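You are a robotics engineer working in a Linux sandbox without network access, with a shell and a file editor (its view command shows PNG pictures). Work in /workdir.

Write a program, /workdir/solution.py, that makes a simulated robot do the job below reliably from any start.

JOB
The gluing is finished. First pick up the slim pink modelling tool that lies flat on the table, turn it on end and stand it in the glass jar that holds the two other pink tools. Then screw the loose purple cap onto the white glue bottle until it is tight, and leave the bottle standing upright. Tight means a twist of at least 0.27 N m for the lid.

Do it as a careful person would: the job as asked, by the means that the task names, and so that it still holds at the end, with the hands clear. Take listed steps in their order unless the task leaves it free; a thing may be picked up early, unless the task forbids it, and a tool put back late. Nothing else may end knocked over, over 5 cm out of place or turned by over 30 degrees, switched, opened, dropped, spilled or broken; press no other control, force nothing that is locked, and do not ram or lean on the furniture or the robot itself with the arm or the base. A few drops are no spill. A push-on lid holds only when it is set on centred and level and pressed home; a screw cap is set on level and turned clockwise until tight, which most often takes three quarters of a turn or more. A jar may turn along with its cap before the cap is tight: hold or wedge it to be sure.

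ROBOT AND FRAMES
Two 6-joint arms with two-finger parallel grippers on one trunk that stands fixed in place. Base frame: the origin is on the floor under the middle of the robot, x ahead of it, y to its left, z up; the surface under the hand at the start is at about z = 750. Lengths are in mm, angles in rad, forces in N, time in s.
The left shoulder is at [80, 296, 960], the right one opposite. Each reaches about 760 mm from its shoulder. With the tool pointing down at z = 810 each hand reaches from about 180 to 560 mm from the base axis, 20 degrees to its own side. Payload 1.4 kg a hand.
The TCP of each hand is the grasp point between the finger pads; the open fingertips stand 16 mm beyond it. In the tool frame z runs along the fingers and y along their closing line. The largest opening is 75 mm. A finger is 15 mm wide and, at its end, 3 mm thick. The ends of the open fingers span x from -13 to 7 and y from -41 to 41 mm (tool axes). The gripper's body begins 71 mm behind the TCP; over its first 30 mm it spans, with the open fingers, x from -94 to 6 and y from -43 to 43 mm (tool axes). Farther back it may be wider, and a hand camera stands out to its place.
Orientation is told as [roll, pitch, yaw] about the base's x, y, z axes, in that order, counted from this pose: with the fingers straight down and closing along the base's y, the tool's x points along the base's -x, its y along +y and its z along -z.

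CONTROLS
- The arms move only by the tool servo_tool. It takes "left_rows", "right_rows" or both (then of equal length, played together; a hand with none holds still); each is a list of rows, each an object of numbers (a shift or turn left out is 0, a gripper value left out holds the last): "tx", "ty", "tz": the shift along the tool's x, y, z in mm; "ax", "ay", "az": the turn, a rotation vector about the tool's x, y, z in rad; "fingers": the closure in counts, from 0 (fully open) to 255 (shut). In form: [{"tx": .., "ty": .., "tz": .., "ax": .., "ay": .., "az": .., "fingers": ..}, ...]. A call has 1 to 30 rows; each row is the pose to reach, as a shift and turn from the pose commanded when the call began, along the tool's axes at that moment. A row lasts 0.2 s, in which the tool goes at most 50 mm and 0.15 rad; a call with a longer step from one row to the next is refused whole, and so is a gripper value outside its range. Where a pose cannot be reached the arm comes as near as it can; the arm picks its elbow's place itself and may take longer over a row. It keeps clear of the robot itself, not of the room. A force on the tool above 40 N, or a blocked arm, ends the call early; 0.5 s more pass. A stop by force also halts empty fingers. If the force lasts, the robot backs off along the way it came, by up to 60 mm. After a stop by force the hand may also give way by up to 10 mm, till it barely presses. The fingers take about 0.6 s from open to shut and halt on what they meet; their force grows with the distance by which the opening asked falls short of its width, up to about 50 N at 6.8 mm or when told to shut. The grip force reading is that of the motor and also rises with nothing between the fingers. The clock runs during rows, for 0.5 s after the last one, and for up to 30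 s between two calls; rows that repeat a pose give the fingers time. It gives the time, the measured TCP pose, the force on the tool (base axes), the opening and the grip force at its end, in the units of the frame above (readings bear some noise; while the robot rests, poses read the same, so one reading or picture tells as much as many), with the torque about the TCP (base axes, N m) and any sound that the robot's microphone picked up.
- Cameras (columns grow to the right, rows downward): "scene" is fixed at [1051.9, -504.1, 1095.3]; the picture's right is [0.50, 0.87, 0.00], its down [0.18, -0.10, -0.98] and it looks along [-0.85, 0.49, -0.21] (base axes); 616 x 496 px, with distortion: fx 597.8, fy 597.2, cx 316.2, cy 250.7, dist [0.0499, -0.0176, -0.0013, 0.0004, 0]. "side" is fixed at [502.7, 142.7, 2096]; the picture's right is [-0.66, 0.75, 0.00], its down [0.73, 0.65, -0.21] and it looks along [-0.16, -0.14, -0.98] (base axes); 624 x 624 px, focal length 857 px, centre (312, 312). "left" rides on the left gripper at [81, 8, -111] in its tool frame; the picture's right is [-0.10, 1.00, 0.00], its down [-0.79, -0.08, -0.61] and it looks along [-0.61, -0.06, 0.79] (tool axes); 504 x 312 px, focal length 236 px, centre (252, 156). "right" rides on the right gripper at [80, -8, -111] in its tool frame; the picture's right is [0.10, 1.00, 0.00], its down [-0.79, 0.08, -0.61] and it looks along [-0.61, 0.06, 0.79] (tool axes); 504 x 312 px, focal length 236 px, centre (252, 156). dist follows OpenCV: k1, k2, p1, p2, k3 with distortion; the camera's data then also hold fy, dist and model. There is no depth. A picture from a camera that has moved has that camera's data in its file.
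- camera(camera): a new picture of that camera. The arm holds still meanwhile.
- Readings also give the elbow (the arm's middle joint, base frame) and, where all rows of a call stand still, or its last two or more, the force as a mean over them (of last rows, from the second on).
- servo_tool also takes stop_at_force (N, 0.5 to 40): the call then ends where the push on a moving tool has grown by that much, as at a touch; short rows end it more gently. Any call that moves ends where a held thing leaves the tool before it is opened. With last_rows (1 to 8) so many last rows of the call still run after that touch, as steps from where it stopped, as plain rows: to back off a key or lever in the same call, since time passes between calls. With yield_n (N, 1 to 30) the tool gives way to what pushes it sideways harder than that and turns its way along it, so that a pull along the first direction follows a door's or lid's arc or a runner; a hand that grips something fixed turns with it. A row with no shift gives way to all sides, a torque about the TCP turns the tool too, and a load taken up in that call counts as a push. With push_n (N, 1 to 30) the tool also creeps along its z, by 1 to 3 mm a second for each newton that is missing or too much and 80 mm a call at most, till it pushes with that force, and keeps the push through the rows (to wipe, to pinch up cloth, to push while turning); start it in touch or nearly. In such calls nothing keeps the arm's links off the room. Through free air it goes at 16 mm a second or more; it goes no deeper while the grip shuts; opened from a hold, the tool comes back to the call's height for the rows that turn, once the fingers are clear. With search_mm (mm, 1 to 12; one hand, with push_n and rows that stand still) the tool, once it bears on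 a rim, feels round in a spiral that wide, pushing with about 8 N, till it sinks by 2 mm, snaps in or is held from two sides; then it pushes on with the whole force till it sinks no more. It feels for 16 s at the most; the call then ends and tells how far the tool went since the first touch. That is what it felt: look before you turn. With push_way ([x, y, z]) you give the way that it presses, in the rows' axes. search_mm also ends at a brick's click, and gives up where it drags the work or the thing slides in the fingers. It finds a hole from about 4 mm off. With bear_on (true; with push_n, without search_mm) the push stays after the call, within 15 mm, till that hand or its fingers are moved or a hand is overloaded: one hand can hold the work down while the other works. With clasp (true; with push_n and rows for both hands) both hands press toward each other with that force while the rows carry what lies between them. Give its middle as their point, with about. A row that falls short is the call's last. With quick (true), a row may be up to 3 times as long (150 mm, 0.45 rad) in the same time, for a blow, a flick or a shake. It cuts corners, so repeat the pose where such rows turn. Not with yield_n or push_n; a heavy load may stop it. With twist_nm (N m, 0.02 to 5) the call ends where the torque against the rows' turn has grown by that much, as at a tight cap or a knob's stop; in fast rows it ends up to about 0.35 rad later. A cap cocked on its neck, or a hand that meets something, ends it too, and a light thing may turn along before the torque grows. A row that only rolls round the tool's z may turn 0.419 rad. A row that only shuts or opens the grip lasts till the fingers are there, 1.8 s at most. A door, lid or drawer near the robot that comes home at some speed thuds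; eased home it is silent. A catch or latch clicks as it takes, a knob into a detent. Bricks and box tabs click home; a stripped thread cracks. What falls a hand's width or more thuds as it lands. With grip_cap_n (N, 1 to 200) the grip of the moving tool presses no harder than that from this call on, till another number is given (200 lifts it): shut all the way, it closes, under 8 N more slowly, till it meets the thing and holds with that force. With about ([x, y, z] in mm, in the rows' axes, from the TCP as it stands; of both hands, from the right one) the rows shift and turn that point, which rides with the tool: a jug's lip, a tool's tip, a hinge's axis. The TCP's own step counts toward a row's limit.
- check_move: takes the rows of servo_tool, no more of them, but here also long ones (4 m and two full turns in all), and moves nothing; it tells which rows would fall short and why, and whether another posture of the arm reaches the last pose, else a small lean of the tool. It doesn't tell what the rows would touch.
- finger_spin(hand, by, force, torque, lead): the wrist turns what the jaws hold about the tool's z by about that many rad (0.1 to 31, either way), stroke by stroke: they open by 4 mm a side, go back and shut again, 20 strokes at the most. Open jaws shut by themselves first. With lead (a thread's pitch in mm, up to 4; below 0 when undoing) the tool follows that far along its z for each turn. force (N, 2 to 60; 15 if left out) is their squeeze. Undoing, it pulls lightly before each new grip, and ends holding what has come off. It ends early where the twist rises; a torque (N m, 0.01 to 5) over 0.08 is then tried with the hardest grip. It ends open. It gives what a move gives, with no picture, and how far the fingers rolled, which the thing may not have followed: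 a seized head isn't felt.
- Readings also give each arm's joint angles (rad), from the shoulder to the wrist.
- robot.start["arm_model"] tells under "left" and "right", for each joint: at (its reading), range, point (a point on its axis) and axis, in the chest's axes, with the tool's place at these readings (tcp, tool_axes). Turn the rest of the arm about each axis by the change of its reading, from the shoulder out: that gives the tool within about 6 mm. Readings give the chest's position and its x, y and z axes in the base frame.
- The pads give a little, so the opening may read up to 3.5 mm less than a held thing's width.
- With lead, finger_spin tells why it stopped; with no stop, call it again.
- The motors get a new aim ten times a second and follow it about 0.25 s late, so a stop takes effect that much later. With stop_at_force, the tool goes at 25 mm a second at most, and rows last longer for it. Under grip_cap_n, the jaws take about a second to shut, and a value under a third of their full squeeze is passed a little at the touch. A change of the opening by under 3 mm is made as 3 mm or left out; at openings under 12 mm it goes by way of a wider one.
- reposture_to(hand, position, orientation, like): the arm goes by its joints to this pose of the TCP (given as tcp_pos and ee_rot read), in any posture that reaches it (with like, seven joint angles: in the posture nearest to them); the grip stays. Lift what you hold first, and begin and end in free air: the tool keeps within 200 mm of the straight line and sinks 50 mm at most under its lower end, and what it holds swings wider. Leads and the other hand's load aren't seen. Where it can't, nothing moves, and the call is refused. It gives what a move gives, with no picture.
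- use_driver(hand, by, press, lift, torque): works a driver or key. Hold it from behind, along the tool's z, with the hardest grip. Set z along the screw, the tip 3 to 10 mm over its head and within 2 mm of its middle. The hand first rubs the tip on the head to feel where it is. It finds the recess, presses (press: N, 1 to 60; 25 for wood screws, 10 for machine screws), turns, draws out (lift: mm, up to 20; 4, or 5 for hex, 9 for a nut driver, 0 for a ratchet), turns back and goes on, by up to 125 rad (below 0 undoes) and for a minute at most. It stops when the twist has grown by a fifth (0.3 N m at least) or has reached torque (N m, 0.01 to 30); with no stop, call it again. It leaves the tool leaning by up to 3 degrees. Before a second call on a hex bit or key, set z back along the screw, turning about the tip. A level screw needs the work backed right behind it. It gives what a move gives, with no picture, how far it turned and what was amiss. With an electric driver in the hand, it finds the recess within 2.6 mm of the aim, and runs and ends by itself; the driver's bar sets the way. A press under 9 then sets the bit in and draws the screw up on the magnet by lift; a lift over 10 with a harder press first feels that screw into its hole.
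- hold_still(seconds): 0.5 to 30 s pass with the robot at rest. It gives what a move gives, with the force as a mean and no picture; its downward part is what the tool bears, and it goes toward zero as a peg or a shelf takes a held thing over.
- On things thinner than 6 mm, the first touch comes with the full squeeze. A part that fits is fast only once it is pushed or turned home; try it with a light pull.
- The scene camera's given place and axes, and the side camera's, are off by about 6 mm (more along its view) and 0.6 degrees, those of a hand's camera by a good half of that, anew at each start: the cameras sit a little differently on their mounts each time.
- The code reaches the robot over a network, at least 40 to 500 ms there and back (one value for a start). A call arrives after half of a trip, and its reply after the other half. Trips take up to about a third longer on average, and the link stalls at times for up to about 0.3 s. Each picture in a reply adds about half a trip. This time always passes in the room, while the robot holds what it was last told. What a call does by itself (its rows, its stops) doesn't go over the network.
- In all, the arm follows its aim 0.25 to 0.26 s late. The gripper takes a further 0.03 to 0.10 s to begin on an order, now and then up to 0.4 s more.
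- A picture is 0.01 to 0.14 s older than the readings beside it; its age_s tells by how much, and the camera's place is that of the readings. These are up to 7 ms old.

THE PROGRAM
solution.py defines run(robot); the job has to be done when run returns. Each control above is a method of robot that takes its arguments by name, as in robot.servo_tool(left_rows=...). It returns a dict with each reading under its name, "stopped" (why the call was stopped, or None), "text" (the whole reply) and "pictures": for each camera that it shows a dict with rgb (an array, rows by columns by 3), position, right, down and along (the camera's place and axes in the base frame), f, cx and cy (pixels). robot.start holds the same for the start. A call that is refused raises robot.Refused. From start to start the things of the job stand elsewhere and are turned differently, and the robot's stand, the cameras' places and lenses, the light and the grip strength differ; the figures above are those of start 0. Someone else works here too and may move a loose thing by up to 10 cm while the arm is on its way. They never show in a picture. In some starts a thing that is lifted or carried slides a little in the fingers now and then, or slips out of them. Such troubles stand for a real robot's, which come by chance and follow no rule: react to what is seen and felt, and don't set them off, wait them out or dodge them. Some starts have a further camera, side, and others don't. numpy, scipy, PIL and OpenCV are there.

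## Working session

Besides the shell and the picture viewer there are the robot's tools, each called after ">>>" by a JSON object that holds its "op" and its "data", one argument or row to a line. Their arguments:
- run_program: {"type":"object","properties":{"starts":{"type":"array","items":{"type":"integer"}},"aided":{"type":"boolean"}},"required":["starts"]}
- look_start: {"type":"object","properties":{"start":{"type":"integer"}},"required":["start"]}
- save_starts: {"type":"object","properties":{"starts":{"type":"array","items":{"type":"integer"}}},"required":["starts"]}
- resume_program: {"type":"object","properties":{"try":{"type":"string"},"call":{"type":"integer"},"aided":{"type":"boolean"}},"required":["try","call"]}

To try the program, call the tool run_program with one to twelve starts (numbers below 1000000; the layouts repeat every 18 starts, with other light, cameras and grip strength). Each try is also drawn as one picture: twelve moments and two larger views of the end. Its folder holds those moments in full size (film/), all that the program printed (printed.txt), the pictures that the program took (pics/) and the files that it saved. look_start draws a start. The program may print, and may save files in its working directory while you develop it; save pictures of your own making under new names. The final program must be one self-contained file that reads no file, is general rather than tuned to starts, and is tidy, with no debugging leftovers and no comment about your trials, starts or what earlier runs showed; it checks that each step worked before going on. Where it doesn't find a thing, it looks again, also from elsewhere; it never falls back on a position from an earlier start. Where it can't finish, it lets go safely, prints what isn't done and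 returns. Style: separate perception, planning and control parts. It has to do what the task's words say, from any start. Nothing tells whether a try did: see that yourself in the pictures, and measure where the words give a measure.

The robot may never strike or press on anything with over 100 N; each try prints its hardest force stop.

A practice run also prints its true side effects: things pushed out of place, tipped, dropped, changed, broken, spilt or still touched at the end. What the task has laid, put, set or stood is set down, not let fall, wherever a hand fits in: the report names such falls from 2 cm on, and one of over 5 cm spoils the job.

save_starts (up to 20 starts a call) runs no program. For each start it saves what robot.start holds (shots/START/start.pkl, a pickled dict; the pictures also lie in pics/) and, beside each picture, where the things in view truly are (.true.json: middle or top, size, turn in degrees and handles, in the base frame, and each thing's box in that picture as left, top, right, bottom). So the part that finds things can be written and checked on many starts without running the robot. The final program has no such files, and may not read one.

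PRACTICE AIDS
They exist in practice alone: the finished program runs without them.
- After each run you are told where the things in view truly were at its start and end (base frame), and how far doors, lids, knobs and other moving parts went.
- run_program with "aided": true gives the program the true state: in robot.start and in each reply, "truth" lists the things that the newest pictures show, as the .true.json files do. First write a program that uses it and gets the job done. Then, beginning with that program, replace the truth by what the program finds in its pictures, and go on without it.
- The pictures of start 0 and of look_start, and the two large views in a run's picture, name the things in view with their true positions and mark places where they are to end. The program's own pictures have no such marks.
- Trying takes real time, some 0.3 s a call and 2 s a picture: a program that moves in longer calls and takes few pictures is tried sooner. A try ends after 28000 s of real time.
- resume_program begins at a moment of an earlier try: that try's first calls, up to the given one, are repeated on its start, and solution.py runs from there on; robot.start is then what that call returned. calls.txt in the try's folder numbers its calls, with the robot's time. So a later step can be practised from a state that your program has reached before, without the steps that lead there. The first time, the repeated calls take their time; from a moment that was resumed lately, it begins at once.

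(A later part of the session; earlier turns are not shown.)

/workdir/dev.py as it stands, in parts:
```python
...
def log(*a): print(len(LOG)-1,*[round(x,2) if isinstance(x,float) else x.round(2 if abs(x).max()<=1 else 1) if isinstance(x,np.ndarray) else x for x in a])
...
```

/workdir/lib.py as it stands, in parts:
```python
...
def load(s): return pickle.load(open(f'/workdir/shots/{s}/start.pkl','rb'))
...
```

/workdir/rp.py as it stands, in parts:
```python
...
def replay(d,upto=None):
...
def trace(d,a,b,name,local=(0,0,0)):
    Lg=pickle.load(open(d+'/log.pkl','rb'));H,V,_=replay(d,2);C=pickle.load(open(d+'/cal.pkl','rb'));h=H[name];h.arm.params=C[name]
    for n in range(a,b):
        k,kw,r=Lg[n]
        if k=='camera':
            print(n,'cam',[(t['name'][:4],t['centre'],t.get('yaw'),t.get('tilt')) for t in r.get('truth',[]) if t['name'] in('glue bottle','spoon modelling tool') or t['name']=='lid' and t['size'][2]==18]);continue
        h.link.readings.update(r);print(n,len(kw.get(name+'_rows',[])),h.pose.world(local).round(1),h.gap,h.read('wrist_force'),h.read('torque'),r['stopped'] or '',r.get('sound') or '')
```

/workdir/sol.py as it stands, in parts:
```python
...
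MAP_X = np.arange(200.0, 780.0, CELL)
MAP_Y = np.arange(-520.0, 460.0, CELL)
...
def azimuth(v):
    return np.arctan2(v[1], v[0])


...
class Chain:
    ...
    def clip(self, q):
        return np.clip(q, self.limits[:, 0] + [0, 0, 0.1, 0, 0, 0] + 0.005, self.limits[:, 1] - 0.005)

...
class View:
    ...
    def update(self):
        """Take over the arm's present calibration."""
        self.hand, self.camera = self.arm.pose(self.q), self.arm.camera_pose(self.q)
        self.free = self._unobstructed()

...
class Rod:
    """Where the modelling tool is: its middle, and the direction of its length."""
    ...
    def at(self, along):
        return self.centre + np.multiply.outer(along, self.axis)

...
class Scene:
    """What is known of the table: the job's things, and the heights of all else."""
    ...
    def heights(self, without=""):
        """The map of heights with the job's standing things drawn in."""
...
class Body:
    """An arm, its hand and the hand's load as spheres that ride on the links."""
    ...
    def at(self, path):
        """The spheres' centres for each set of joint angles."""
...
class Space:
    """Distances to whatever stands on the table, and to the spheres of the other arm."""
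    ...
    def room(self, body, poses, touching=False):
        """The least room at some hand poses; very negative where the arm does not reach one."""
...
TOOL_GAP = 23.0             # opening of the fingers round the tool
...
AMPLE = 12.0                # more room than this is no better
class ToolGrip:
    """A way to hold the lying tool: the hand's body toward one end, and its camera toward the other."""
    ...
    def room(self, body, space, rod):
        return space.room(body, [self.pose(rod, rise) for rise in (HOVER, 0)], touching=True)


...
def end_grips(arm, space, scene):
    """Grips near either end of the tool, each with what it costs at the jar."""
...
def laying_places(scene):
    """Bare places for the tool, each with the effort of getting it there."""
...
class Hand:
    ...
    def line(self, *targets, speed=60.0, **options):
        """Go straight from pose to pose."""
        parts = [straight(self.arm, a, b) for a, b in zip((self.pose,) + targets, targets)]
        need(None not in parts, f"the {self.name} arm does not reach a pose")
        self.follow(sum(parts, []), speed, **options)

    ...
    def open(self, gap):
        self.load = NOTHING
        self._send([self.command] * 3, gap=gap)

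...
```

>>> {"op": "run_program", "data": {
  "starts": [2,3,6,7,19,22],
  "aided": true
}}

```text
start 2: the program ran to its end; ended at 784 s after 406 calls; force stops 0; side effects: none; picture: runs/025_start2/film.png
truly, at the start (base frame, mm): spoon modelling tool middle [501.0, -103.0, 754.0], turned 78.0 degrees; tool jar top [540.0, 11.0, 756.0], turned 111.0 degrees; glue bottle middle [453.0, 155.0, 826.0], turned 92.0 degrees; paint brush middle [341.0, 144.0, 837.0], turned 90.0 degrees; paint brush middle [334.0, 100.0, 838.0], turned 91.0 degrees; paint brush middle [376.0, 115.0, 837.0], turned 90.0 degrees; brush cup middle [350.0, 120.0, 795.0], turned 90.0 degrees; banding wheel plate middle [385.0, 285.0, 800.0], turned to -0.0 degrees (shut 0.0, open 360.0); banding wheel middle [385.0, 285.0, 770.0], turned 90.0 degrees; clear plastic bag middle [402.0, -282.0, 770.0]; white clay ball middle [397.0, -306.0, 772.0]; lid middle [420.0, 60.0, 759.0], turned 90.0 degrees; lid middle [545.0, -260.0, 969.0], turned 130.0 degrees; blue paint pot lid middle [522.0, 262.0, 779.0], turned 90.0 degrees; toothpick middle [295.0, -35.0, 751.0], turned 88.0 degrees; yellow paint pot lid middle [535.0, 150.0, 779.0], turned 90.0 degrees
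truly, at the end (base frame, mm): spoon modelling tool middle [544.0, 2.0, 830.0], turned -1.0 degrees; tool jar top [540.0, 11.0, 756.0], turned 111.0 degrees; glue bottle middle [457.0, 157.0, 826.0], turned 91.0 degrees; resin lamp middle [405.0, 510.0, 795.0], turned 90.0 degrees; lid middle [545.0, -260.0, 969.0], turned 130.0 degrees; banding wheel plate middle [385.0, 285.0, 800.0], turned to -0.0 degrees (shut 0.0, open 360.0); resin lamp button middle [440.0, 560.0, 843.0], slid to -0.0 (shut 0.0, open 2.0); clear plastic bag middle [402.0, -282.0, 770.0]; white clay ball middle [397.0, -306.0, 772.0]; lid middle [457.0, 157.0, 898.0], turned 36.0 degrees; banding wheel middle [385.0, 285.0, 770.0], turned 90.0 degrees; resin lamp drawer middle [442.0, 510.0, 774.0], slid to 0.0 (shut 0.0, open 100.0); paint brush middle [341.0, 144.0, 837.0], turned 90.0 degrees; water bottle middle [545.0, -260.0, 862.0], turned 130.0 degrees; resin pot lid middle [528.0, 391.0, 779.0], turned 90.0 degrees; paint brush middle [376.0, 115.0, 837.0], turned 90.0 degrees
truly, parts that move: banding wheel plate turns from 0 (shut) to 360 (open) degrees: -0 at the start, -0 to -0 on the way, -0 at the end; resin lamp button slides from 0 (shut) to 2 (open) mm: -0 at the start, -0 to -0 on the way, -0 at the end; resin lamp drawer slides from 0 (shut) to 100 (open) mm: 0 at the start, 0 to 0 on the way, 0 at the end; pink booklet cover turns from 0 (shut) to 178 (open) degrees: -0 at the start, -0 to -0 on the way, -0 at the end
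cpu 133 []

start 3: the program ran to its end; ended at 748 s after 392 calls; force stops 0; side effects: none; picture: runs/025_start3/film.png
truly, at the start (base frame, mm): spoon modelling tool middle [501.0, -103.0, 754.0], turned 78.0 degrees; tool jar top [540.0, 11.0, 756.0], turned 111.0 degrees; glue bottle middle [448.0, 157.0, 826.0], turned 158.0 degrees; paint brush middle [341.0, 144.0, 837.0], turned 90.0 degrees; paint brush middle [334.0, 101.0, 838.0], turned 91.0 degrees; paint brush middle [375.0, 116.0, 837.0], turned 90.0 degrees; brush cup middle [350.0, 120.0, 795.0], turned 90.0 degrees; banding wheel plate middle [385.0, 285.0, 800.0], turned to -0.0 degrees (shut 0.0, open 360.0); clear plastic bag middle [402.0, -282.0, 770.0]; banding wheel middle [385.0, 285.0, 770.0], turned 90.0 degrees; white clay ball middle [397.0, -306.0, 772.0]; lid middle [420.0, 60.0, 759.0], turned 90.0 degrees; lid middle [545.0, -260.0, 969.0], turned 130.0 degrees; toothpick middle [295.0, -35.0, 751.0], turned 88.0 degrees; yellow paint pot lid middle [535.0, 150.0, 779.0], turned 90.0 degrees; blue paint pot lid middle [522.0, 262.0, 779.0], turned 90.0 degrees
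truly, at the end (base frame, mm): spoon modelling tool middle [541.0, -3.0, 831.0], turned -10.0 degrees; tool jar top [539.0, 11.0, 756.0], turned 112.0 degrees; glue bottle middle [449.0, 157.0, 826.0], turned 157.0 degrees; lid middle [545.0, -260.0, 969.0], turned 130.0 degrees; resin lamp middle [405.0, 510.0, 795.0], turned 90.0 degrees; banding wheel plate middle [385.0, 285.0, 800.0], turned to -0.0 degrees (shut 0.0, open 360.0); clear plastic bag middle [402.0, -282.0, 770.0]; white clay ball middle [397.0, -306.0, 772.0]; lid middle [449.0, 157.0, 898.0], turned 35.0 degrees; banding wheel middle [385.0, 285.0, 770.0], turned 90.0 degrees; resin lamp drawer middle [442.0, 510.0, 774.0], slid to 0.0 (shut 0.0, open 100.0); paint brush middle [341.0, 144.0, 837.0], turned 90.0 degrees; water bottle middle [545.0, -260.0, 862.0], turned 130.0 degrees; resin pot lid middle [528.0, 391.0, 779.0], turned 90.0 degrees; paint brush middle [375.0, 116.0, 837.0], turned 90.0 degrees; resin pot middle [528.0, 391.0, 765.0], turned 90.0 degrees
truly, parts that move: banding wheel plate turns from 0 (shut) to 360 (open) degrees: -0 at the start, -0 to -0 on the way, -0 at the end; resin lamp button slides from 0 (shut) to 2 (open) mm: -0 at the start, -0 to -0 on the way, -0 at the end; resin lamp drawer slides from 0 (shut) to 100 (open) mm: 0 at the start, 0 to 0 on the way, 0 at the end; pink booklet cover turns from 0 (shut) to 178 (open) degrees: -0 at the start, -0 to -0 on the way, -0 at the end
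cpu 131 []

start 6: the program ran to its end; ended at 843 s after 387 calls; force stops 0; side effects: none; picture: runs/025_start6/film.png
truly, at the start (base frame, mm): spoon modelling tool middle [501.0, -53.0, 754.0], turned 78.0 degrees; tool jar top [540.0, 61.0, 756.0], turned 111.0 degrees; glue bottle middle [444.0, 202.0, 826.0], turned 167.0 degrees; paint brush middle [334.0, 150.0, 838.0], turned 91.0 degrees; paint brush middle [341.0, 194.0, 837.0], turned 90.0 degrees; paint brush middle [376.0, 165.0, 837.0], turned 90.0 degrees; brush cup middle [350.0, 170.0, 795.0], turned 90.0 degrees; banding wheel plate middle [385.0, 335.0, 800.0], turned to -0.0 degrees (shut 0.0, open 360.0); lid middle [420.0, 110.0, 759.0], turned 90.0 degrees; clear plastic bag middle [402.0, -232.0, 770.0]; toothpick middle [295.0, 15.0, 751.0], turned 88.0 degrees; white clay ball middle [397.0, -256.0, 772.0]; magenta clay pendant middle [331.0, -5.0, 755.0], turned 108.0 degrees; banding wheel middle [385.0, 335.0, 770.0], turned 90.0 degrees; lid middle [545.0, -210.0, 969.0], turned 130.0 degrees; ball modelling tool middle [537.0, 66.0, 825.0], turned 116.0 degrees
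truly, at the end (base frame, mm): spoon modelling tool middle [544.0, 51.0, 830.0], turned 2.0 degrees; tool jar top [540.0, 61.0, 756.0], turned 111.0 degrees; glue bottle middle [446.0, 204.0, 826.0], turned 164.0 degrees; banding wheel plate middle [385.0, 335.0, 800.0], turned to -0.0 degrees (shut 0.0, open 360.0); lid middle [446.0, 204.0, 898.0], turned 35.0 degrees; paint brush middle [341.0, 194.0, 837.0], turned 90.0 degrees; resin lamp middle [405.0, 560.0, 795.0], turned 90.0 degrees; lid middle [545.0, -210.0, 969.0], turned 130.0 degrees; banding wheel middle [385.0, 335.0, 770.0], turned 90.0 degrees; resin lamp button middle [440.0, 610.0, 843.0], slid to -0.0 (shut 0.0, open 2.0); clear plastic bag middle [402.0, -232.0, 770.0]; paint brush middle [376.0, 165.0, 837.0], turned 90.0 degrees; paint brush middle [334.0, 150.0, 838.0], turned 91.0 degrees; white clay ball middle [397.0, -256.0, 772.0]; resin lamp drawer middle [442.0, 560.0, 774.0], slid to 0.0 (shut 0.0, open 100.0); resin pot lid middle [528.0, 441.0, 779.0], turned 90.0 degrees
truly, parts that move: banding wheel plate turns from 0 (shut) to 360 (open) degrees: -0 at the start, -0 to -0 on the way, -0 at the end; resin lamp button slides from 0 (shut) to 2 (open) mm: -0 at the start, -0 to -0 on the way, -0 at the end; resin lamp drawer slides from 0 (shut) to 100 (open) mm: 0 at the start, 0 to 0 on the way, 0 at the end; pink booklet cover turns from 0 (shut) to 178 (open) degrees: -0 at the start, -0 to -0 on the way, -0 at the end
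cpu 131 []

start 7: the program ran to its end; ended at 792 s after 429 calls; force stops 0; side effects: none; picture: runs/025_start7/film.png
truly, at the start (base frame, mm): spoon modelling tool middle [501.0, -103.0, 754.0], turned 78.0 degrees; tool jar top [540.0, 11.0, 756.0], turned 111.0 degrees; glue bottle middle [473.0, 184.0, 826.0], turned -178.0 degrees; paint brush middle [341.0, 144.0, 837.0], turned 90.0 degrees; paint brush middle [334.0, 101.0, 838.0], turned 91.0 degrees; paint brush middle [375.0, 116.0, 837.0], turned 90.0 degrees; brush cup middle [350.0, 120.0, 795.0], turned 90.0 degrees; banding wheel plate middle [385.0, 285.0, 800.0], turned to -0.0 degrees (shut 0.0, open 360.0); clear plastic bag middle [402.0, -282.0, 770.0]; banding wheel middle [385.0, 285.0, 770.0], turned 90.0 degrees; lid middle [420.0, 60.0, 759.0], turned 90.0 degrees; white clay ball middle [397.0, -306.0, 772.0]; lid middle [545.0, -260.0, 969.0], turned 130.0 degrees; toothpick middle [295.0, -35.0, 751.0], turned 88.0 degrees; yellow paint pot lid middle [535.0, 150.0, 779.0], turned 90.0 degrees; ball modelling tool middle [537.0, 16.0, 825.0], turned 116.0 degrees
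truly, at the end (base frame, mm): spoon modelling tool middle [536.0, -5.0, 834.0], turned -64.0 degrees; tool jar top [539.0, 11.0, 756.0], turned 112.0 degrees; glue bottle middle [479.0, 187.0, 826.0], turned 172.0 degrees; resin lamp middle [405.0, 510.0, 795.0], turned 90.0 degrees; lid middle [545.0, -260.0, 969.0], turned 130.0 degrees; banding wheel plate middle [385.0, 285.0, 800.0], turned to -0.0 degrees (shut 0.0, open 360.0); resin lamp button middle [440.0, 560.0, 843.0], slid to -0.0 (shut 0.0, open 2.0); clear plastic bag middle [402.0, -282.0, 770.0]; lid middle [479.0, 187.0, 898.0], turned 173.0 degrees; white clay ball middle [397.0, -306.0, 772.0]; banding wheel middle [385.0, 285.0, 770.0], turned 90.0 degrees; paint brush middle [341.0, 144.0, 837.0], turned 90.0 degrees; resin lamp drawer middle [442.0, 510.0, 774.0], slid to 0.0 (shut 0.0, open 100.0); water bottle middle [545.0, -260.0, 862.0], turned 130.0 degrees; resin pot lid middle [528.0, 391.0, 779.0], turned 90.0 degrees; paint brush middle [375.0, 116.0, 837.0], turned 90.0 degrees
truly, parts that move: banding wheel plate turns from 0 (shut) to 360 (open) degrees: -0 at the start, -0 to -0 on the way, -0 at the end; resin lamp button slides from 0 (shut) to 2 (open) mm: -0 at the start, -0 to -0 on the way, -0 at the end; resin lamp drawer slides from 0 (shut) to 100 (open) mm: 0 at the start, 0 to 0 on the way, 0 at the end; pink booklet cover turns from 0 (shut) to 178 (open) degrees: -0 at the start, -0 to -0 on the way, -0 at the end
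cpu 129 []

start 19: the program ran to its end; ended at 899 s after 466 calls; force stops 0; side effects: none; picture: runs/025_start19/film.png
truly, at the start (base frame, mm): spoon modelling tool middle [451.0, -53.0, 754.0], turned 78.0 degrees; tool jar top [490.0, 61.0, 756.0], turned 111.0 degrees; glue bottle middle [392.0, 178.0, 826.0], turned 93.0 degrees; paint brush middle [291.0, 194.0, 837.0], turned 90.0 degrees; paint brush middle [326.0, 165.0, 837.0], turned 90.0 degrees; paint brush middle [284.0, 150.0, 838.0], turned 91.0 degrees; brush cup middle [300.0, 170.0, 795.0], turned 90.0 degrees; banding wheel plate middle [335.0, 335.0, 800.0], turned to -0.0 degrees (shut 0.0, open 360.0); banding wheel middle [335.0, 335.0, 770.0], turned 90.0 degrees; lid middle [370.0, 110.0, 759.0], turned 90.0 degrees; lid middle [495.0, -210.0, 969.0], turned 130.0 degrees; yellow paint pot lid middle [485.0, 200.0, 779.0], turned 90.0 degrees; clear plastic bag middle [352.0, -232.0, 770.0]; blue paint pot lid middle [472.0, 312.0, 779.0], turned 90.0 degrees; white clay ball middle [347.0, -256.0, 772.0]; ball modelling tool middle [487.0, 66.0, 825.0], turned 116.0 degrees
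truly, at the end (base frame, mm): spoon modelling tool middle [486.0, 42.0, 836.0], turned -61.0 degrees; tool jar top [490.0, 61.0, 756.0], turned 111.0 degrees; glue bottle middle [392.0, 180.0, 826.0], turned 91.0 degrees; banding wheel plate middle [335.0, 335.0, 800.0], turned to -0.0 degrees (shut 0.0, open 360.0); lid middle [495.0, -210.0, 969.0], turned 130.0 degrees; lid middle [392.0, 180.0, 898.0], turned 0.0 degrees; resin lamp middle [355.0, 560.0, 795.0], turned 90.0 degrees; paint brush middle [291.0, 194.0, 837.0], turned 90.0 degrees; banding wheel middle [335.0, 335.0, 770.0], turned 90.0 degrees; paint brush middle [326.0, 165.0, 837.0], turned 90.0 degrees; clear plastic bag middle [352.0, -232.0, 770.0]; white clay ball middle [347.0, -256.0, 772.0]; resin pot lid middle [478.0, 441.0, 779.0], turned 90.0 degrees; paint brush middle [284.0, 150.0, 838.0], turned 91.0 degrees; resin lamp drawer middle [392.0, 560.0, 774.0], slid to 0.0 (shut 0.0, open 100.0); blue paint pot lid middle [472.0, 312.0, 779.0], turned 90.0 degrees
truly, parts that move: banding wheel plate turns from 0 (shut) to 360 (open) degrees: -0 at the start, -0 to -0 on the way, -0 at the end; resin lamp drawer slides from 0 (shut) to 100 (open) mm: 0 at the start, 0 to 0 on the way, 0 at the end; pink booklet cover turns from 0 (shut) to 178 (open) degrees: -0 at the start, -0 to -0 on the way, -0 at the end; resin lamp button slides from 0 (shut) to 2 (open) mm: -0 at the start, -0 to -0 on the way, -0 at the end
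cpu 156 ['Setback: the tool is not in the right hand', '279   LOWFIT bottle 0.42']

start 22: the program ran to its end; ended at 1038 s after 496 calls; force stops 0; side effects: none; picture: runs/025_start22/film.png
truly, at the start (base frame, mm): spoon modelling tool middle [451.0, -103.0, 754.0], turned 78.0 degrees; tool jar top [490.0, 11.0, 756.0], turned 111.0 degrees; glue bottle middle [415.0, 177.0, 826.0], turned -121.0 degrees; paint brush middle [291.0, 144.0, 837.0], turned 90.0 degrees; paint brush middle [326.0, 115.0, 837.0], turned 90.0 degrees; paint brush middle [284.0, 100.0, 838.0], turned 91.0 degrees; brush cup middle [300.0, 120.0, 795.0], turned 90.0 degrees; banding wheel plate middle [335.0, 285.0, 800.0], turned to -0.0 degrees (shut 0.0, open 360.0); lid middle [495.0, -260.0, 969.0], turned 130.0 degrees; clear plastic bag middle [352.0, -282.0, 770.0]; white clay ball middle [347.0, -306.0, 772.0]; banding wheel middle [335.0, 285.0, 770.0], turned 90.0 degrees; lid middle [370.0, 60.0, 759.0], turned 90.0 degrees; yellow paint pot lid middle [485.0, 150.0, 779.0], turned 90.0 degrees; blue paint pot lid middle [472.0, 262.0, 779.0], turned 90.0 degrees; water bottle middle [495.0, -260.0, 862.0], turned 130.0 degrees
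truly, at the end (base frame, mm): spoon modelling tool middle [677.0, -323.0, 754.0], turned 80.0 degrees; tool jar top [490.0, 11.0, 756.0], turned 111.0 degrees; glue bottle middle [415.0, 177.0, 826.0], turned -121.0 degrees; lid middle [495.0, -260.0, 969.0], turned 130.0 degrees; resin lamp middle [355.0, 510.0, 795.0], turned 90.0 degrees; resin lamp button middle [390.0, 560.0, 843.0], slid to -0.0 (shut 0.0, open 2.0); banding wheel plate middle [335.0, 285.0, 800.0], turned to -0.0 degrees (shut 0.0, open 360.0); clear plastic bag middle [352.0, -282.0, 770.0]; white clay ball middle [347.0, -306.0, 772.0]; resin lamp drawer middle [392.0, 510.0, 774.0], slid to 0.0 (shut 0.0, open 100.0); banding wheel middle [335.0, 285.0, 770.0], turned 90.0 degrees; water bottle middle [495.0, -260.0, 862.0], turned 130.0 degrees; resin pot lid middle [478.0, 391.0, 779.0], turned 90.0 degrees; paint brush middle [291.0, 144.0, 837.0], turned 90.0 degrees; resin pot middle [478.0, 391.0, 765.0], turned 90.0 degrees; green paint pot lid middle [501.0, 331.0, 779.0], turned 90.0 degrees
truly, parts that move: banding wheel plate turns from 0 (shut) to 360 (open) degrees: -0 at the start, -0 to -0 on the way, -0 at the end; resin lamp button slides from 0 (shut) to 2 (open) mm: -0 at the start, -0 to -0 on the way, -0 at the end; resin lamp drawer slides from 0 (shut) to 100 (open) mm: 0 at the start, 0 to 0 on the way, 0 at the end; pink booklet cover turns from 0 (shut) to 178 (open) degrees: -0 at the start, -0 to -0 on the way, -0 at the end
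cpu 231 ['Setback: the right arm stopped: stopped in row 15 (right hand): the held thing left the to', 'Setback: there is no room to take the tool', 'Setback: there is no room to take the tool', 'Setback: there is no room to take the tool', 'Setback: there is no room to take the tool', 'Setback: there is no room to take the tool', 'Not done: the modelling tool does not stand in the jar', 'Not done: the cap is not tight on the upright glue bottle']
```

```bash
cd /workdir; cut -c1-190 runs/025_start22/full.txt | head -24; echo; cut -c1-190 runs/025_start19/full.txt
```

```text
68 SURVEY [448.4 -98.2 754.2] [486.1  14.8 862.7] [367.   61.5 750. ] [412.2 178.7 902.4] False 795 [0.2  0.03 0.12 0.02 0.66 0.3  0.96]
68 plan [-26.7   6.4   4.9   7.6   6.3] [  1. -24.  20.  -6.] [ 130. -150.    0.]
78 down [-0.9 -1.1 -4.1] [1.2, 1.8, 6.2]
79 closed 8.0 [ 1.1  0.8 -5.1]
Setback: the right arm stopped: stopped in row 15 (right hand): the held thing left the tool; the commanded pose is now the measured one
151 SURVEY [ 670.9 -314.7  754.2] [485.8  14.5 862.8] [366.9  61.3 750. ] [412.3 178.6 902.1] False 886 [0.2  0.03 0.12 0.02 0.48 0.27 0.93]
151 plan [-999. -999.] None None
Setback: there is no room to take the tool
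220 SURVEY [ 670.9 -314.6  754.2] [486.2  14.2 862.5] [367.   61.4 750. ] [412.  178.4 902.6] False 824 [0.19 0.03 0.11 0.02 0.47 0.28 0.93]
220 plan [-999. -999.] None None
Setback: there is no room to take the tool
289 SURVEY [ 670.9 -314.6  754.2] [486.   14.4 862.6] [366.9  61.4 750. ] [412.1 178.5 902.5] False 815 [0.19 0.03 0.12 0.01 0.47 0.27 0.93]
289 plan [-999. -999.] None None
Setback: there is no room to take the tool
358 SURVEY [ 670.7 -314.6  754.2] [486.2  14.5 862.6] [366.9  61.3 750. ] [411.9 178.2 902.9] False 873 [0.19 0.03 0.11 0.02 0.48 0.28 0.94]
358 plan [-999. -999.] None None
Setback: there is no room to take the tool
427 SURVEY [ 671.  -314.7  754.2] [486.   14.5 862.7] [367.   61.3 750. ] [412.1 178.3 902.6] False 892 [0.19 0.03 0.12 0.02 0.48 0.28 0.93]
427 plan [-999. -999.] None None
Setback: there is no room to take the tool
496 SURVEY [ 670.7 -314.6  754.2] [486.   14.7 862.6] [366.8  61.5 750. ] [412.1 178.4 902.5] False 857 [0.2  0.03 0.12 0.02 0.48 0.27 0.93]
Not done: the modelling tool does not stand in the jar
Not done: the cap is not tight on the upright glue bottle
{'tool': [0.96, 0.96]}

68 SURVEY [446.6 -53.8 754.2] [486.1  59.2 862.6] [366.8 107.5 750. ] [390.5 174.9 903.7] False 587 [0.18 0.03 0.1  0.02 0.66 0.33 0.96]
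68 plan [-21.6  11.5   9.1   9.1  10.9] [  1. -36.   0. -12.] [-20. -70.   0.]
76 down [-1.1 -0.6 -4.3] [-0.7, 0.1, 4.6]
77 closed 7.1 [-1.5 -0.5 -5.7]
83 plan [11.2 11.2] [ 1. 36. -3. -6.] None
93 down [ 0.46  0.55 -0.69] [0.3, 0.4, 1.9]
94 closed 0.0 [2.3 1.  2.2]
Setback: the tool is not in the right hand
164 SURVEY [ 422.1 -122.   754.2] [486.1  59.2 862.4] [366.9 107.2 750. ] [390.4 175.  903.7] False 679 [0.18 0.03 0.1  0.02 0.76 0.3  0.97]
164 plan [10.5 10.5] [  1.  36.  -9. -12.] None
171 down [-1.1 -1.5 -3.7] [-2.6, -1.1, 3.9]
172 closed 7.6 [ 2.2  0.3 -4.7]
173 insertion room 25.1
183 errors [-14.5  -3.7   3.4] [-8.6 -2.1  3.2] [ 0.4 -1.2 -0.9]
189 in [ 0.3 -0.2 -6.9] [-0.8, -0.8, 2.6]
259 SURVEY None [486.4  58.8 862.6] [366.8 107.5 750. ] [390.4 174.9 903.8] False 448 [0.18 0.03 0.09 0.02 0.31 0.3  0.72]
259 pick [ -30. -115.   60.]
262 cap [370.4 103.9 750. ]
264 cap [371.6 105.  750. ]
273 taken -1.88 28.8 [-8.1 -0.  20.4]
279   LOWFIT bottle 0.42
279 over [-6.3 -0.2 21.4] [393.  172.1 902.4] glu[392,178,826]y93t0 lid[403,202,928]y-94t1
282 rim [1.7 4.4 1.7]
283 dab [0. 0. 0.] [-3.8 -4.6 -0.3]
284 dab [1.2 0.  0. ] [-0.2 -5.   0.3]
285 dab [0.6 1.  0. ] [-1.9 -2.7  0.1]
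289 dab [-0.6  1.   0. ] [ -3.6  -2.5 -11.7]
290 run 18.03 [  0.  60. 105.]
293 capped [392.1 170.5 904. ] glu[393,177,826]y94t0 lid[393,177,900]y-94t0
298 capped [392.7 171.8 904. ] glu[393,177,826]y94t0 lid[393,177,900]y-94t0
306 twist 0.05 [-2.1 -0.5 -2.8] [0.7, 0.9, 19.3]
310 capped [394.1 171.8 904. ] glu[394,176,826]y93t0 lid[394,176,899]y161t0
315 twist 0.11 [-2.2 -1.5 -2.7] [3.5, -1.2, 19.8]
319 capped [394.4 171.5 904. ] glu[394,176,826]y92t0 lid[394,176,898]y55t0
319 tighten [  0. -60.   0.] [17.2 14.6 14.6] [ 64.9 -30.   75.   30. ]
325 capped [394.4 170.9 904. ] glu[394,176,826]y92t0 lid[394,176,898]y55t0
327 capped [395.2 171.6 904. ] glu[394,176,826]y92t0 lid[394,176,898]y55t0
343 carried [-0.53 -0.45 -0.18] glu[394,116,827]y92t0 lid[393,117,898]y56t0
346 band [ 2.4 10.9 -1.5]
350 held 53.6 [-0.6 -0.7 -1.1]
361 tw 0.13/-0.03 0.09/-0.05 0.11/-0.05 0.07/-0.03 0.07/-0.03 0.08/-0.03 0.06/-0.05 0.09/-0.06 0.12/-0.05 0.14/-0.02 glu[394,116,827]y92t0 lid[393,116,898]y25t1
377 tw 0.09/-0.03 0.09/-0.03 0.15/0.05 0.22/0.11 0.29/0.14 0.38/0.22 0.45/0.24 0.45/0.29 0.57/0.37 glu[395,116,827]y91t0 lid[395,117,898]y-1t0
394 carried [-0.38 -0.92  0.35] glu[391,181,827]y91t1 lid[390,181,898]y0t1
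466 SURVEY None [486.4  58.5 862.3] [404.2 -30.9 750. ] [390.1 177.4 901.5] True 511 [0.12 0.03 0.09 0.02 0.32 0.3  0.73]
{'tool': [0.97, 0.97, 0.97, 0.96, 0.96, 0.96, 0.9], 'jar': [0.44], 'cap': [0.69, 0.66, 0.5], 'bottle': [0.42], 'capped bottle': [0.41, 0.42, 0.48, 0.43, 0.45, 0.43], "bottle's band": [0.44]}
```

```bash
cd /workdir && for s in 2 3 6 7; do echo == $s; grep -v "SURVEY\|capped \[\|^[0-9]* cap \|dab\|twist\|down\|closed" runs/025_start$s/full.txt | cut -c1-150; echo dabs $(grep -c dab runs/025_start$s/full.txt); done
```

```text
== 2
68 plan [-20.5   8.8   6.6   9.1  10.5] [  1. -36.   0. -12.] [-20. -70.   0.]
82 plan [6.7 6.7] [  1.  36.  -3. -12.] None
91 insertion room 17.8
100 errors [-12.7  -5.7  -6.3] [-5.7 -5.1 -6.8] [0.18 0.27 0.3 ]
106 in [ -0.5  -0.3 -10.5] [-1.5, -2.3, 2.0]
176 pick [ -20. -105.  110.]
192 taken 0.18 28.8 [-6.  -0.  22.6]
197 over [-3.9 -0.5 23.3] [452.2 152.6 892.1] glu[453,155,826]y92t0 lid[443,179,931]y-55t2
204 rim [3.  1.7 8.3]
226 run 18.7 [  0. -30. 105.]
257 tighten [-12. -96.   0.] [14.1 14.4 14.1] [ 64.9 -30.   80.   30. ]
280 carried [-0.88 -0.54 -0.48] glu[440,72,827]y92t0 lid[440,72,898]y95t1
283 band [ 3.6 10.5  4.3]
286 held 53.2 [ 0.05 -0.68  0.22]
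297 tw 0.05/-0.01 0.10/-0.04 0.06/-0.03 0.04/-0.04 0.03/-0.02 0.09/-0.04 0.06/-0.02 0.07/0.01 0.06/-0.02 0.10/-0.04 glu[442,71,827]y92t0 lid[441,71,89
312 tw 0.09/0.03 0.08/0.06 0.17/0.07 0.22/0.13 0.33/0.17 0.33/0.21 0.42/0.30 0.48/0.37 0.51/0.37 0.55/0.43 glu[445,70,827]y90t1 lid[445,71,898]y35t1
334 carried [ 0.43 -0.95  0.62] glu[455,158,827]y91t1 lid[454,159,898]y36t1
{'tool': [0.97, 0.96, 0.97, 0.97, 0.85], 'jar': [0.78], 'cap': [0.73, 0.66, 0.67], 'bottle': [0.91], 'capped bottle': [0.47, 0.56, 0.64, 0.7, 0.92, 0.
dabs 20
== 3
68 plan [-3.5 10.2  8.1  8.1  9.2] [  1. -36.   0. -12.] [-20. -70.   0.]
87 plan [11.2 11.2] [ 1. 36. -3. -6.] None
97 insertion room 20.2
106 errors [ 1.5 -2.7  3.6] [-0.3 -2.9  3.5] [ 0.18  0.57 -0.13]
114 in [ 0.1 -1.  -5.7] [-2.1, -2.9, 3.2]
184 pick [ -20. -105.  105.]
197 taken 0.38 29.1 [-4.5 -0.  22.1]
201 over [-3.5 -0.3 22.4] [446.5 151.9 896.7] glu[448,157,826]y158t0 lid[439,183,931]y-60t2
208 rim [1.  2.7 5.7]
217 run 18.99 [  0.   5. 105.]
245 tighten [  0. -96.   0.] [15.2 14.7 14.7] [ 64.2 -30.   85.   30. ]
267 carried [-0.9  -0.13 -0.47] glu[443,65,827]y157t0 lid[443,65,898]y90t0
270 band [-1.2  4.3 -0.3]
275 held 53.8 [-0.06 -0.2  -0.45]
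286 tw 0.07/-0.02 0.04/-0.02 0.07/-0.08 0.08/0.02 0.06/0.01 0.01/-0.06 0.03/0.02 0.08/0.01 0.06/0.02 0.12/-0.02 glu[445,65,827]y157t0 lid[444,65,898]y
301 tw 0.06/0.08 0.19/0.11 0.19/0.12 0.26/0.14 0.31/0.18 0.36/0.22 0.45/0.27 0.50/0.32 0.56/0.40 glu[446,64,827]y157t0 lid[446,64,898]y34t0
320 carried [ 0.7  -0.07 -0.16] glu[448,158,827]y157t1 lid[447,159,898]y35t1
{'tool': [0.95, 0.97, 0.97, 0.95, 0.79], 'jar': [0.65], 'cap': [0.72, 0.64, 0.58], 'bottle': [1.0], 'capped bottle': [0.52, 0.53, 0.55, 0.45, 0.64, 0.
dabs 5
== 6
68 plan [-31.   10.5   8.1   8.5  11.2] [  1. -36.   0. -12.] [-20. -70.   0.]
87 plan [8.7 8.7] [  1.  36.  -3. -12.] None
96 insertion room 21.21
106 errors [-6.7 -1.  -3.8] [-4.4 -1.8 -4. ] [ 0.45 -0.18 -0.92]
115 in [ -1.1   0.3 -10.5] [-2.0, -2.2, 2.9]
185 pick [ -20. -100.  115.]
197 taken 0.08 28.9 [-5.6 -0.  21.4]
202 over [-4.2 -0.2 21.9] [442.3 198.  896.1] glu[444,202,826]y167t0 lid[432,226,931]y-56t2
207 rim [-0.4  2.8  3.8]
211 run 18.34 [  0.  15. 105.]
237 tighten [  0. -84.   0.] [13.5 14.3 13.5] [ 69.2 -30.   80.   30. ]
257 carried [-0.9   0.83 -0.05] glu[435,123,827]y165t0 lid[435,123,898]y94t0
260 band [-0.7  6.8  1.3]
267 held 53.3 [-0.7  0.2 -1.2]
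278 tw 0.03/-0.06 0.09/-0.05 0.04/-0.01 0.08/-0.00 0.05/-0.01 0.09/-0.00 0.08/-0.01 0.08/0.02 0.08/0.01 0.05/-0.07 glu[435,123,827]y165t0 lid[435,123,
293 tw 0.05/0.05 0.12/0.07 0.18/0.12 0.22/0.15 0.31/0.16 0.36/0.24 0.42/0.27 0.48/0.34 0.54/0.36 0.58/0.41 glu[438,123,827]y164t0 lid[438,123,898]y35t
315 carried [1.  0.2 0.8] glu[445,205,827]y164t1 lid[443,205,898]y35t1
{'tool': [0.96, 0.97, 0.96, 0.97, 0.9], 'jar': [0.73], 'cap': [0.72, 0.68, 0.62], 'bottle': [1.06], 'capped bottle': [0.59, 0.66, 0.65, 0.76, 0.85, 0.
dabs 1
== 7
68 plan [ 1.1 10.   7.9  7.8 11.2] [  1. -36.   0. -12.] [-20. -70.   0.]
82 plan [10.7 10.7] [ 1. 36. -3. -6.] None
94 insertion room 19.77
103 errors [-13.7  -2.5  -2.2] [-5.9 -2.3 -2.5] [ 0.72 -0.18  0.5 ]
110 in [ 0.  -0.2 -7.9] [-3.1, -2.1, 2.9]
180 pick [-10. -95. -95.]
192 taken -1.64 28.9 [-2.9 -0.  19.8]
197 over [-2.2  0.5 19.9] [475.1 189.3 903.1] glu[473,184,826]y-178t0 lid[469,159,929]y89t1
202 rim [-0.4 -5.  -2.7]
222 run 34.5 [  0. -30. 105.]
255 tighten [ -36. -132.    0.] [14.2 13.7 13.7] [ 65.1 -20.   75.   20. ]
284 carried [ 0.71 -0.4   0.57] glu[433,63,827]y-179t1 lid[434,63,898]y-121t1
287 band [3.6 6.9 3.2]
290 held 53.2 [-0.19  0.08 -0.24]
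297 tw 0.08/-0.05 0.08/0.01 0.06/-0.04 0.08/-0.03 0.08/0.03 0.03/0.06 glu[434,63,827]y-179t0 lid[433,62,898]y-141t0
311 tw 0.06/-0.02 0.05/-0.06 0.06/0.02 0.09/-0.02 0.12/-0.02 0.21/0.05 glu[434,63,827]y-179t0 lid[434,63,898]y-161t0
322 tw 0.25/0.08 0.28/0.21 0.42/0.23 0.41/0.33 0.48/0.30 0.36/0.33 glu[435,62,827]y177t0 lid[435,63,898]y180t0
334 tw 0.36/0.18 0.45/0.36 0.57/0.39 glu[435,62,827]y170t0 lid[435,62,898]y171t0
357 carried [ 2.3 -0.7 -1.1] glu[478,187,827]y172t1 lid[476,188,898]y173t1
{'tool': [0.96, 0.97, 0.97, 0.97, 0.89], 'jar': [0.77], 'cap': [0.65, 0.59, 0.46], 'bottle': [0.66], 'capped bottle': [0.49, 0.57, 0.7, 0.66, 0.92, 0.
dabs 16
```

```bash
cd /workdir && OMP_NUM_THREADS=1 python3 - <<'P'
from rp import *
trace('runs/025_start22',77,84,'right')
Lg=pickle.load(open('runs/025_start22/log.pkl','rb'))
print(Lg[81][2]['text'][:600]); print(len(Lg[81][1]['right_rows']))
trace('runs/025_start19',86,96,'right')
P
sed -n 78,84p runs/025_start22/calls.txt | cut -c1-200
```

```text
77 3 [ 444.1 -126.9  764.2] 22.1 [-3.7, -0.9, 3.1] [0.04, 0.01, 0.05]  
78 4 [ 444.6 -127.8  764. ] 22.1 [1.2, 1.8, 6.2] [-0.09, 0.19, -0.05]  
79 6 [ 446.6 -125.9  763. ] 8.0 [-2.1, -0.9, 4.5] [-0.05, 0.07, 0.02]  
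80 8 [ 444.6 -126.8  807. ] 7.1 [-0.7, -0.8, -1.3] [0.04, 0.0, -0.01]  
81 30 [ 568.5 -171.5  982. ] 7.1 [-12.5, -0.5, -5.8] [0.05, -0.05, -0.05]  
82 24 [ 648.8 -329.6  924.7] 0.0 [3.4, 0.2, 0.2] [0.0, 0.02, 0.0] stopped in row 15 (right hand): the held thing left the tool; the commanded pose is now the measured one 
83 3 [ 648.  -329.9  922.1] 22.1 [7.6, -0.5, 1.8] [0.0, 0.06, -0.02]  
time: 181.1
left_tcp_pos: [299.2, 401.5, 1068.5]
left_ee_rot: [0.002, -0.326, 0.384]
left_wrist_force: [1.1, 0.0, 0.1]
left_torque: [0.0, -0.03, 0.02]
left_finger_gap: 0.0
left_finger_force: 37.6
left_joint angles: [-0.401, -0.12, 0.0, 1.574, 1.361, 1.567, -0.016]
left_elbow: [48.9, 295.1, 1222.0]
right_tcp_pos: [570.7, -174.4, 993.3]
right_ee_rot: [-0.434, -0.417, 1.724]
right_wrist_force: [-12.5, -0.5, -5.8]
right_torque: [0.05, -0.05, -0.05]
right_finger_gap: 7.1
right_finger_force: 31.2
right_joint angles: [0.209, 0.606, 0.0, 1.056, 0.991, 1.22, -1.333]
right_elbow: [227.0, -265.0, 1176.9]
30
86 7 [428.8 -84.5 785.4] 22.3 [0.7, -0.3, 1.5] [0.02, 0.06, 0.03]  
87 cam [('spoo', [430.0, -122.0, 754.0], 88.0, 0), ('glue', [392.0, 178.0, 826.0], 93.0, 0)]
88 3 [428.7 -84.3 775.6] 22.3 [0.2, -0.9, 2.5] [0.02, 0.05, 0.06]  
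89 2 [427.9 -85.3 775.6] 22.3 [1.1, 0.6, 0.3] [0.01, 0.01, 0.03]  
90 2 [428.3 -85.2 775.4] 22.3 [2.7, 1.6, -1.0] [-0.01, -0.03, -0.01]  
91 2 [428.6 -84.  775.7] 22.3 [4.1, 3.3, -2.3] [0.02, 0.01, 0.04]  
92 2 [427.8 -85.6 776.4] 22.3 [0.5, -1.0, -1.3] [0.02, -0.01, 0.01]  
93 8 [429.4 -83.8 766.5] 22.3 [0.3, 0.4, 1.9] [-0.01, -0.03, -0.01]  
94 6 [431.2 -83.3 769.4] 0.0 [-2.0, -1.4, 4.0] [-0.01, 0.06, 0.03]  
95 3 [433.  -82.8 769.2] 22.1 [-0.2, 0.0, 2.3] [-0.06, -0.05, -0.01]  
78 166.3 s servo_tool
79 169.3 s servo_tool
80 171.7 s servo_tool
81 181.1 s servo_tool
82 184.9 s servo_tool
83 186.5 s servo_tool
84 191.7 s servo_tool
```

View /workdir/runs/025_start22/film.png

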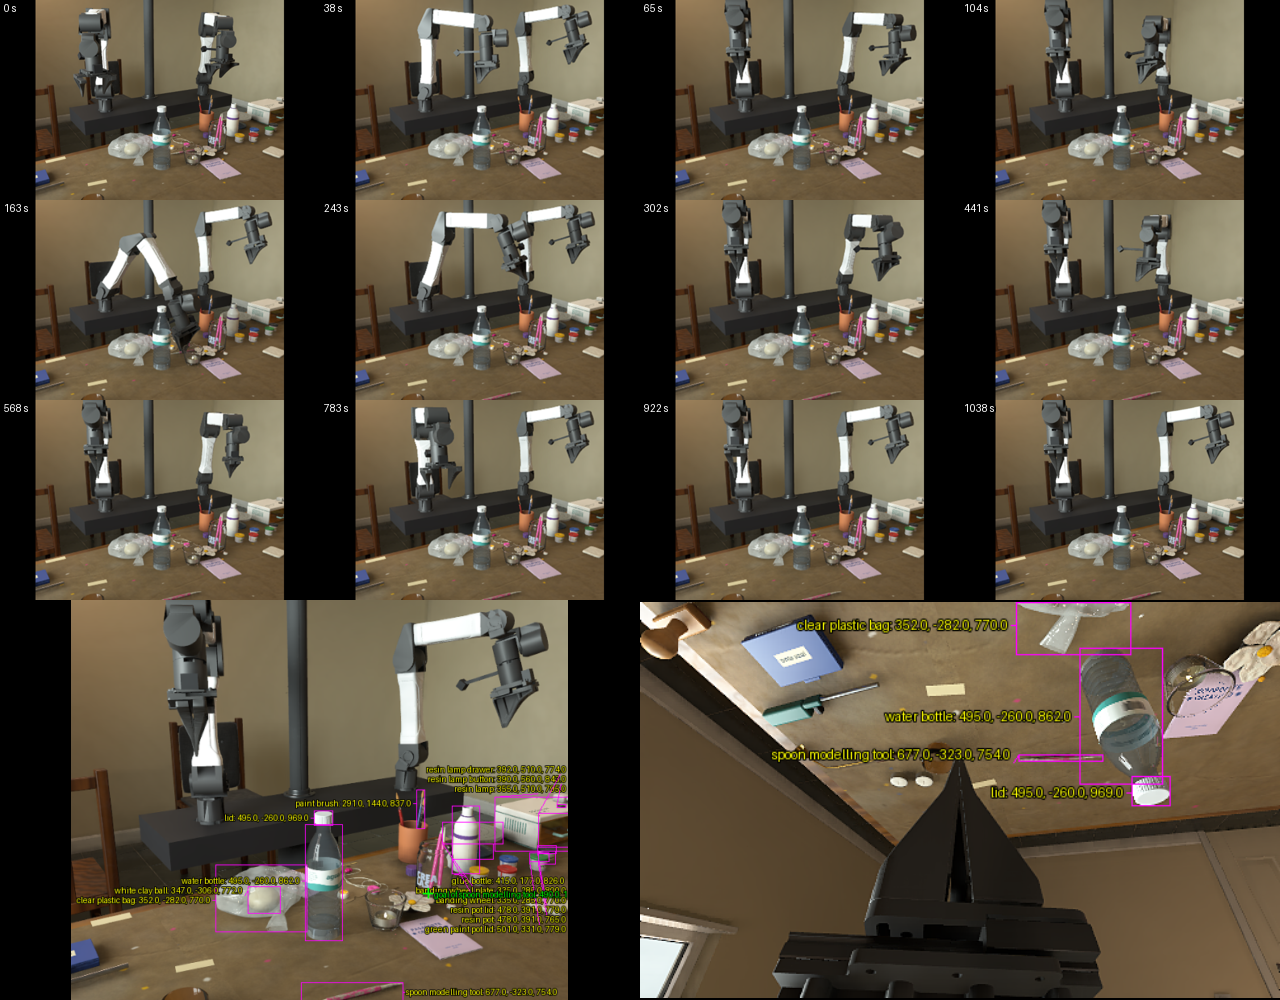

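```bash
cd /workdir && for s in 2 7 3; do grep "pick\|rim\|dab" runs/025_start$s/full.txt | sed 's/  */ /g' | tr '\n' ';' ; echo; done; cat >> rp.py <<'P'
def scene_of(d,k=0):
    D=pickle.load(open(d+'/scenes.pkl','rb'))[k];S=Scene.__new__(Scene);S.__dict__.update(D);S.tool=D['tool'] and Rod(*D['tool']);return S
def arms_of(d):
    H,V,Lg=replay(d,2);C=pickle.load(open(d+'/cal.pkl','rb'))
    for k in H: H[k].arm.params=C[k]
    return H
def mapim(S,rods=(),z=3,box=(30,350,90,520)):
    h=S.heights();I=cv2.applyColorMap(((h-750)/240*255).clip(0,255).astype(np.uint8),cv2.COLORMAP_TURBO);I[(h<755)&S.bare]=(255,255,255);I=cv2.resize(I,None,fx=3,fy=3,interpolation=cv2.INTER_NEAREST)
    px=lambda p:(int((p[1]-MAP_Y[0])*.75+1.5),int((p[0]-MAP_X[0])*.75+1.5))
    for r,c in zip((S.tool,*rods),((255,0,255),(0,160,0),(255,0,0))):
        if r: cv2.line(I,px(r.at(-81)),px(r.at(81)),c,3)
    return I[box[0]:box[1],box[2]:box[3]]
P
cat > t16.py <<'P'
from rp import *
d='runs/025_start22'
S=scene_of(d);arm=arms_of(d)['right'].arm
space, body = Space(S.heights()), Body(arm, TOOL_GAP);ends=end_grips(arm,space,S)
print([(round(c,1),round(np.degrees(g.pitch))) for c,g in ends if g.roll==0 and g.way==1])
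R=[]
for effort,place in laying_places(S):
    w,g=max([(min(g.room(body,space,place),AMPLE)-c,g) for c,g in ends],key=first)
    R.append((w-effort,w,effort,(place.centre-S.tool.centre)[:2],np.degrees(azimuth(place.axis)),g.way,np.degrees(g.pitch),np.degrees(g.roll),max(ToolGrip(1,-30,0,r).room(body,space,place) for r in(0,6,-6,-12))))
R.sort(key=first)
for r in [r for r in R[::-1]][:5]+[r for r in R[::-1] if r[3][0]<50][:8]: print(*[np.round(x,1) for x in r])
cv2.imwrite('v/a.png',np.hstack([mapim(S),mapim(scene_of('runs/024_start22'))]))
P
OMP_NUM_THREADS=1 python3 t16.py
```

```text
176 pick [ -20. -105. 110.];204 rim [3. 1.7 8.3];205 dab [0. 0. 0.] [ 5.3 -3.5 0.6];206 dab [1.2 0. 0. ] [ 6.3 -4.3 0.7];207 dab [0.6 1. 0. ] [ 5.5 -2. 0.8];208 dab [-0.6 1. 0. ] [ 6.2 -4. 0.6];209 dab [-1.2 0. 0. ] [ 4.6 -3.5 0.7];210 dab [-0.6 -1. 0. ] [ 4.9 -3.5 0.6];211 dab [ 0.6 -1. 0. ] [ 4.8 -3.8 0.6];212 dab [2.4 0. 0. ] [ 5.9 -1.9 0.5];213 dab [2. 1.3 0. ] [ 4.9 -0.5 0.2];214 dab [1. 2.2 0. ] [ 4.6 -0. 0. ];215 dab [-0.3 2.4 0. ] [ 3.8 -0.1 0.1];216 dab [-1.6 1.8 0. ] [ 2.5 -1.4 -0.4];217 dab [-2.3 0.7 0. ] [ 3.3 -3. 0. ];218 dab [-2.3 -0.7 0. ] [ 3.7 -4.3 -0. ];219 dab [-1.6 -1.8 0. ] [ 2.5 -2.9 -0.2];220 dab [-0.3 -2.4 0. ] [ 4.1 -4.7 0.1];221 dab [ 1. -2.2 0. ] [ 4.5 -5. 0.2];222 dab [ 2. -1.3 0. ] [ 5.4 -3.6 -0.1];223 dab [3.6 0. 0. ] [ 8. -5.2 0. ];225 dab [3.3 1.4 0. ] [ 1.5 3.3 -11.5];
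180 pick [-10. -95. -95.];202 rim [-0.4 -5. -2.7];203 dab [0. 0. 0.] [1.7 0.7 0.2];204 dab [1.2 0. 0. ] [2.9 0.1 0.1];205 dab [0.6 1. 0. ] [3. 1.8 0.1];206 dab [-0.6 1. 0. ] [0.8 1.2 0.1];207 dab [-1.2 0. 0. ] [-0.18 -0.28 0.34];208 dab [-0.6 -1. 0. ] [ 0.5 0.02 -0.22];209 dab [ 0.6 -1. 0. ] [ 1.7 -1.6 0.2];210 dab [2.4 0. 0. ] [ 3.3 0.6 -0. ];211 dab [2. 1.3 0. ] [2.8 2.5 0.1];212 dab [1. 2.2 0. ] [1.8 3.3 0. ];213 dab [-0.3 2.4 0. ] [ 0.2 2.1 -0.2];214 dab [-1.6 1.8 0. ] [-0.6 3.3 0.1];215 dab [-2.3 0.7 0. ] [-2. 1.6 0.1];216 dab [-2.3 -0.7 0. ] [-2.5 0.3 -0. ];217 dab [-1.6 -1.8 0. ] [-0.6 -2. -0.4];221 dab [-0.3 -2.4 0. ] [ -0.2 -1.2 -10.9];
184 pick [ -20. -105. 105.];208 rim [1. 2.7 5.7];209 dab [0. 0. 0.] [ 2.6 -2.9 -0.8];210 dab [1.2 0. 0. ] [ 2.8 -1.9 0.3];211 dab [0.6 1. 0. ] [ 2.7 -3.4 -0.1];212 dab [-0.6 1. 0. ] [ 2. -2.6 -1. ];216 dab [-1.2 0. 0. ] [ 0.3 -2.8 -11.5];
[(np.float64(0.0), -14), (np.float64(0.4), -9), (np.float64(3.8), -3)]
8.0 10.8 2.9 [-30. -90.] 87.6 1 -9.0 -6.0 -0.4
7.8 10.1 2.3 [-20. -90.] 77.6 1 -9.0 -12.0 -5.4
7.7 10.8 3.1 [ -30. -100.] 87.6 1 -9.0 -6.0 -9.9
7.5 10.1 2.5 [ -20. -100.] 77.6 1 -9.0 -12.0 -10.4
7.3 10.4 3.1 [ -20. -100.] 87.6 1 -9.0 -6.0 -15.8
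8.0 10.8 2.9 [-30. -90.] 87.6 1 -9.0 -6.0 -0.4
7.8 10.1 2.3 [-20. -90.] 77.6 1 -9.0 -12.0 -5.4
7.7 10.8 3.1 [ -30. -100.] 87.6 1 -9.0 -6.0 -9.9
7.5 10.1 2.5 [ -20. -100.] 77.6 1 -9.0 -12.0 -10.4
7.3 10.4 3.1 [ -20. -100.] 87.6 1 -9.0 -6.0 -15.8
7.3 10.1 2.8 [-20. -90.] 87.6 1 -9.0 -12.0 -6.0
6.6 10.2 3.6 [ -20. -100.] 97.6 1 -14.0 -12.0 -21.3
6.5 10.1 3.6 [-20. -90.] 97.6 1 -9.0 -12.0 -11.3
```

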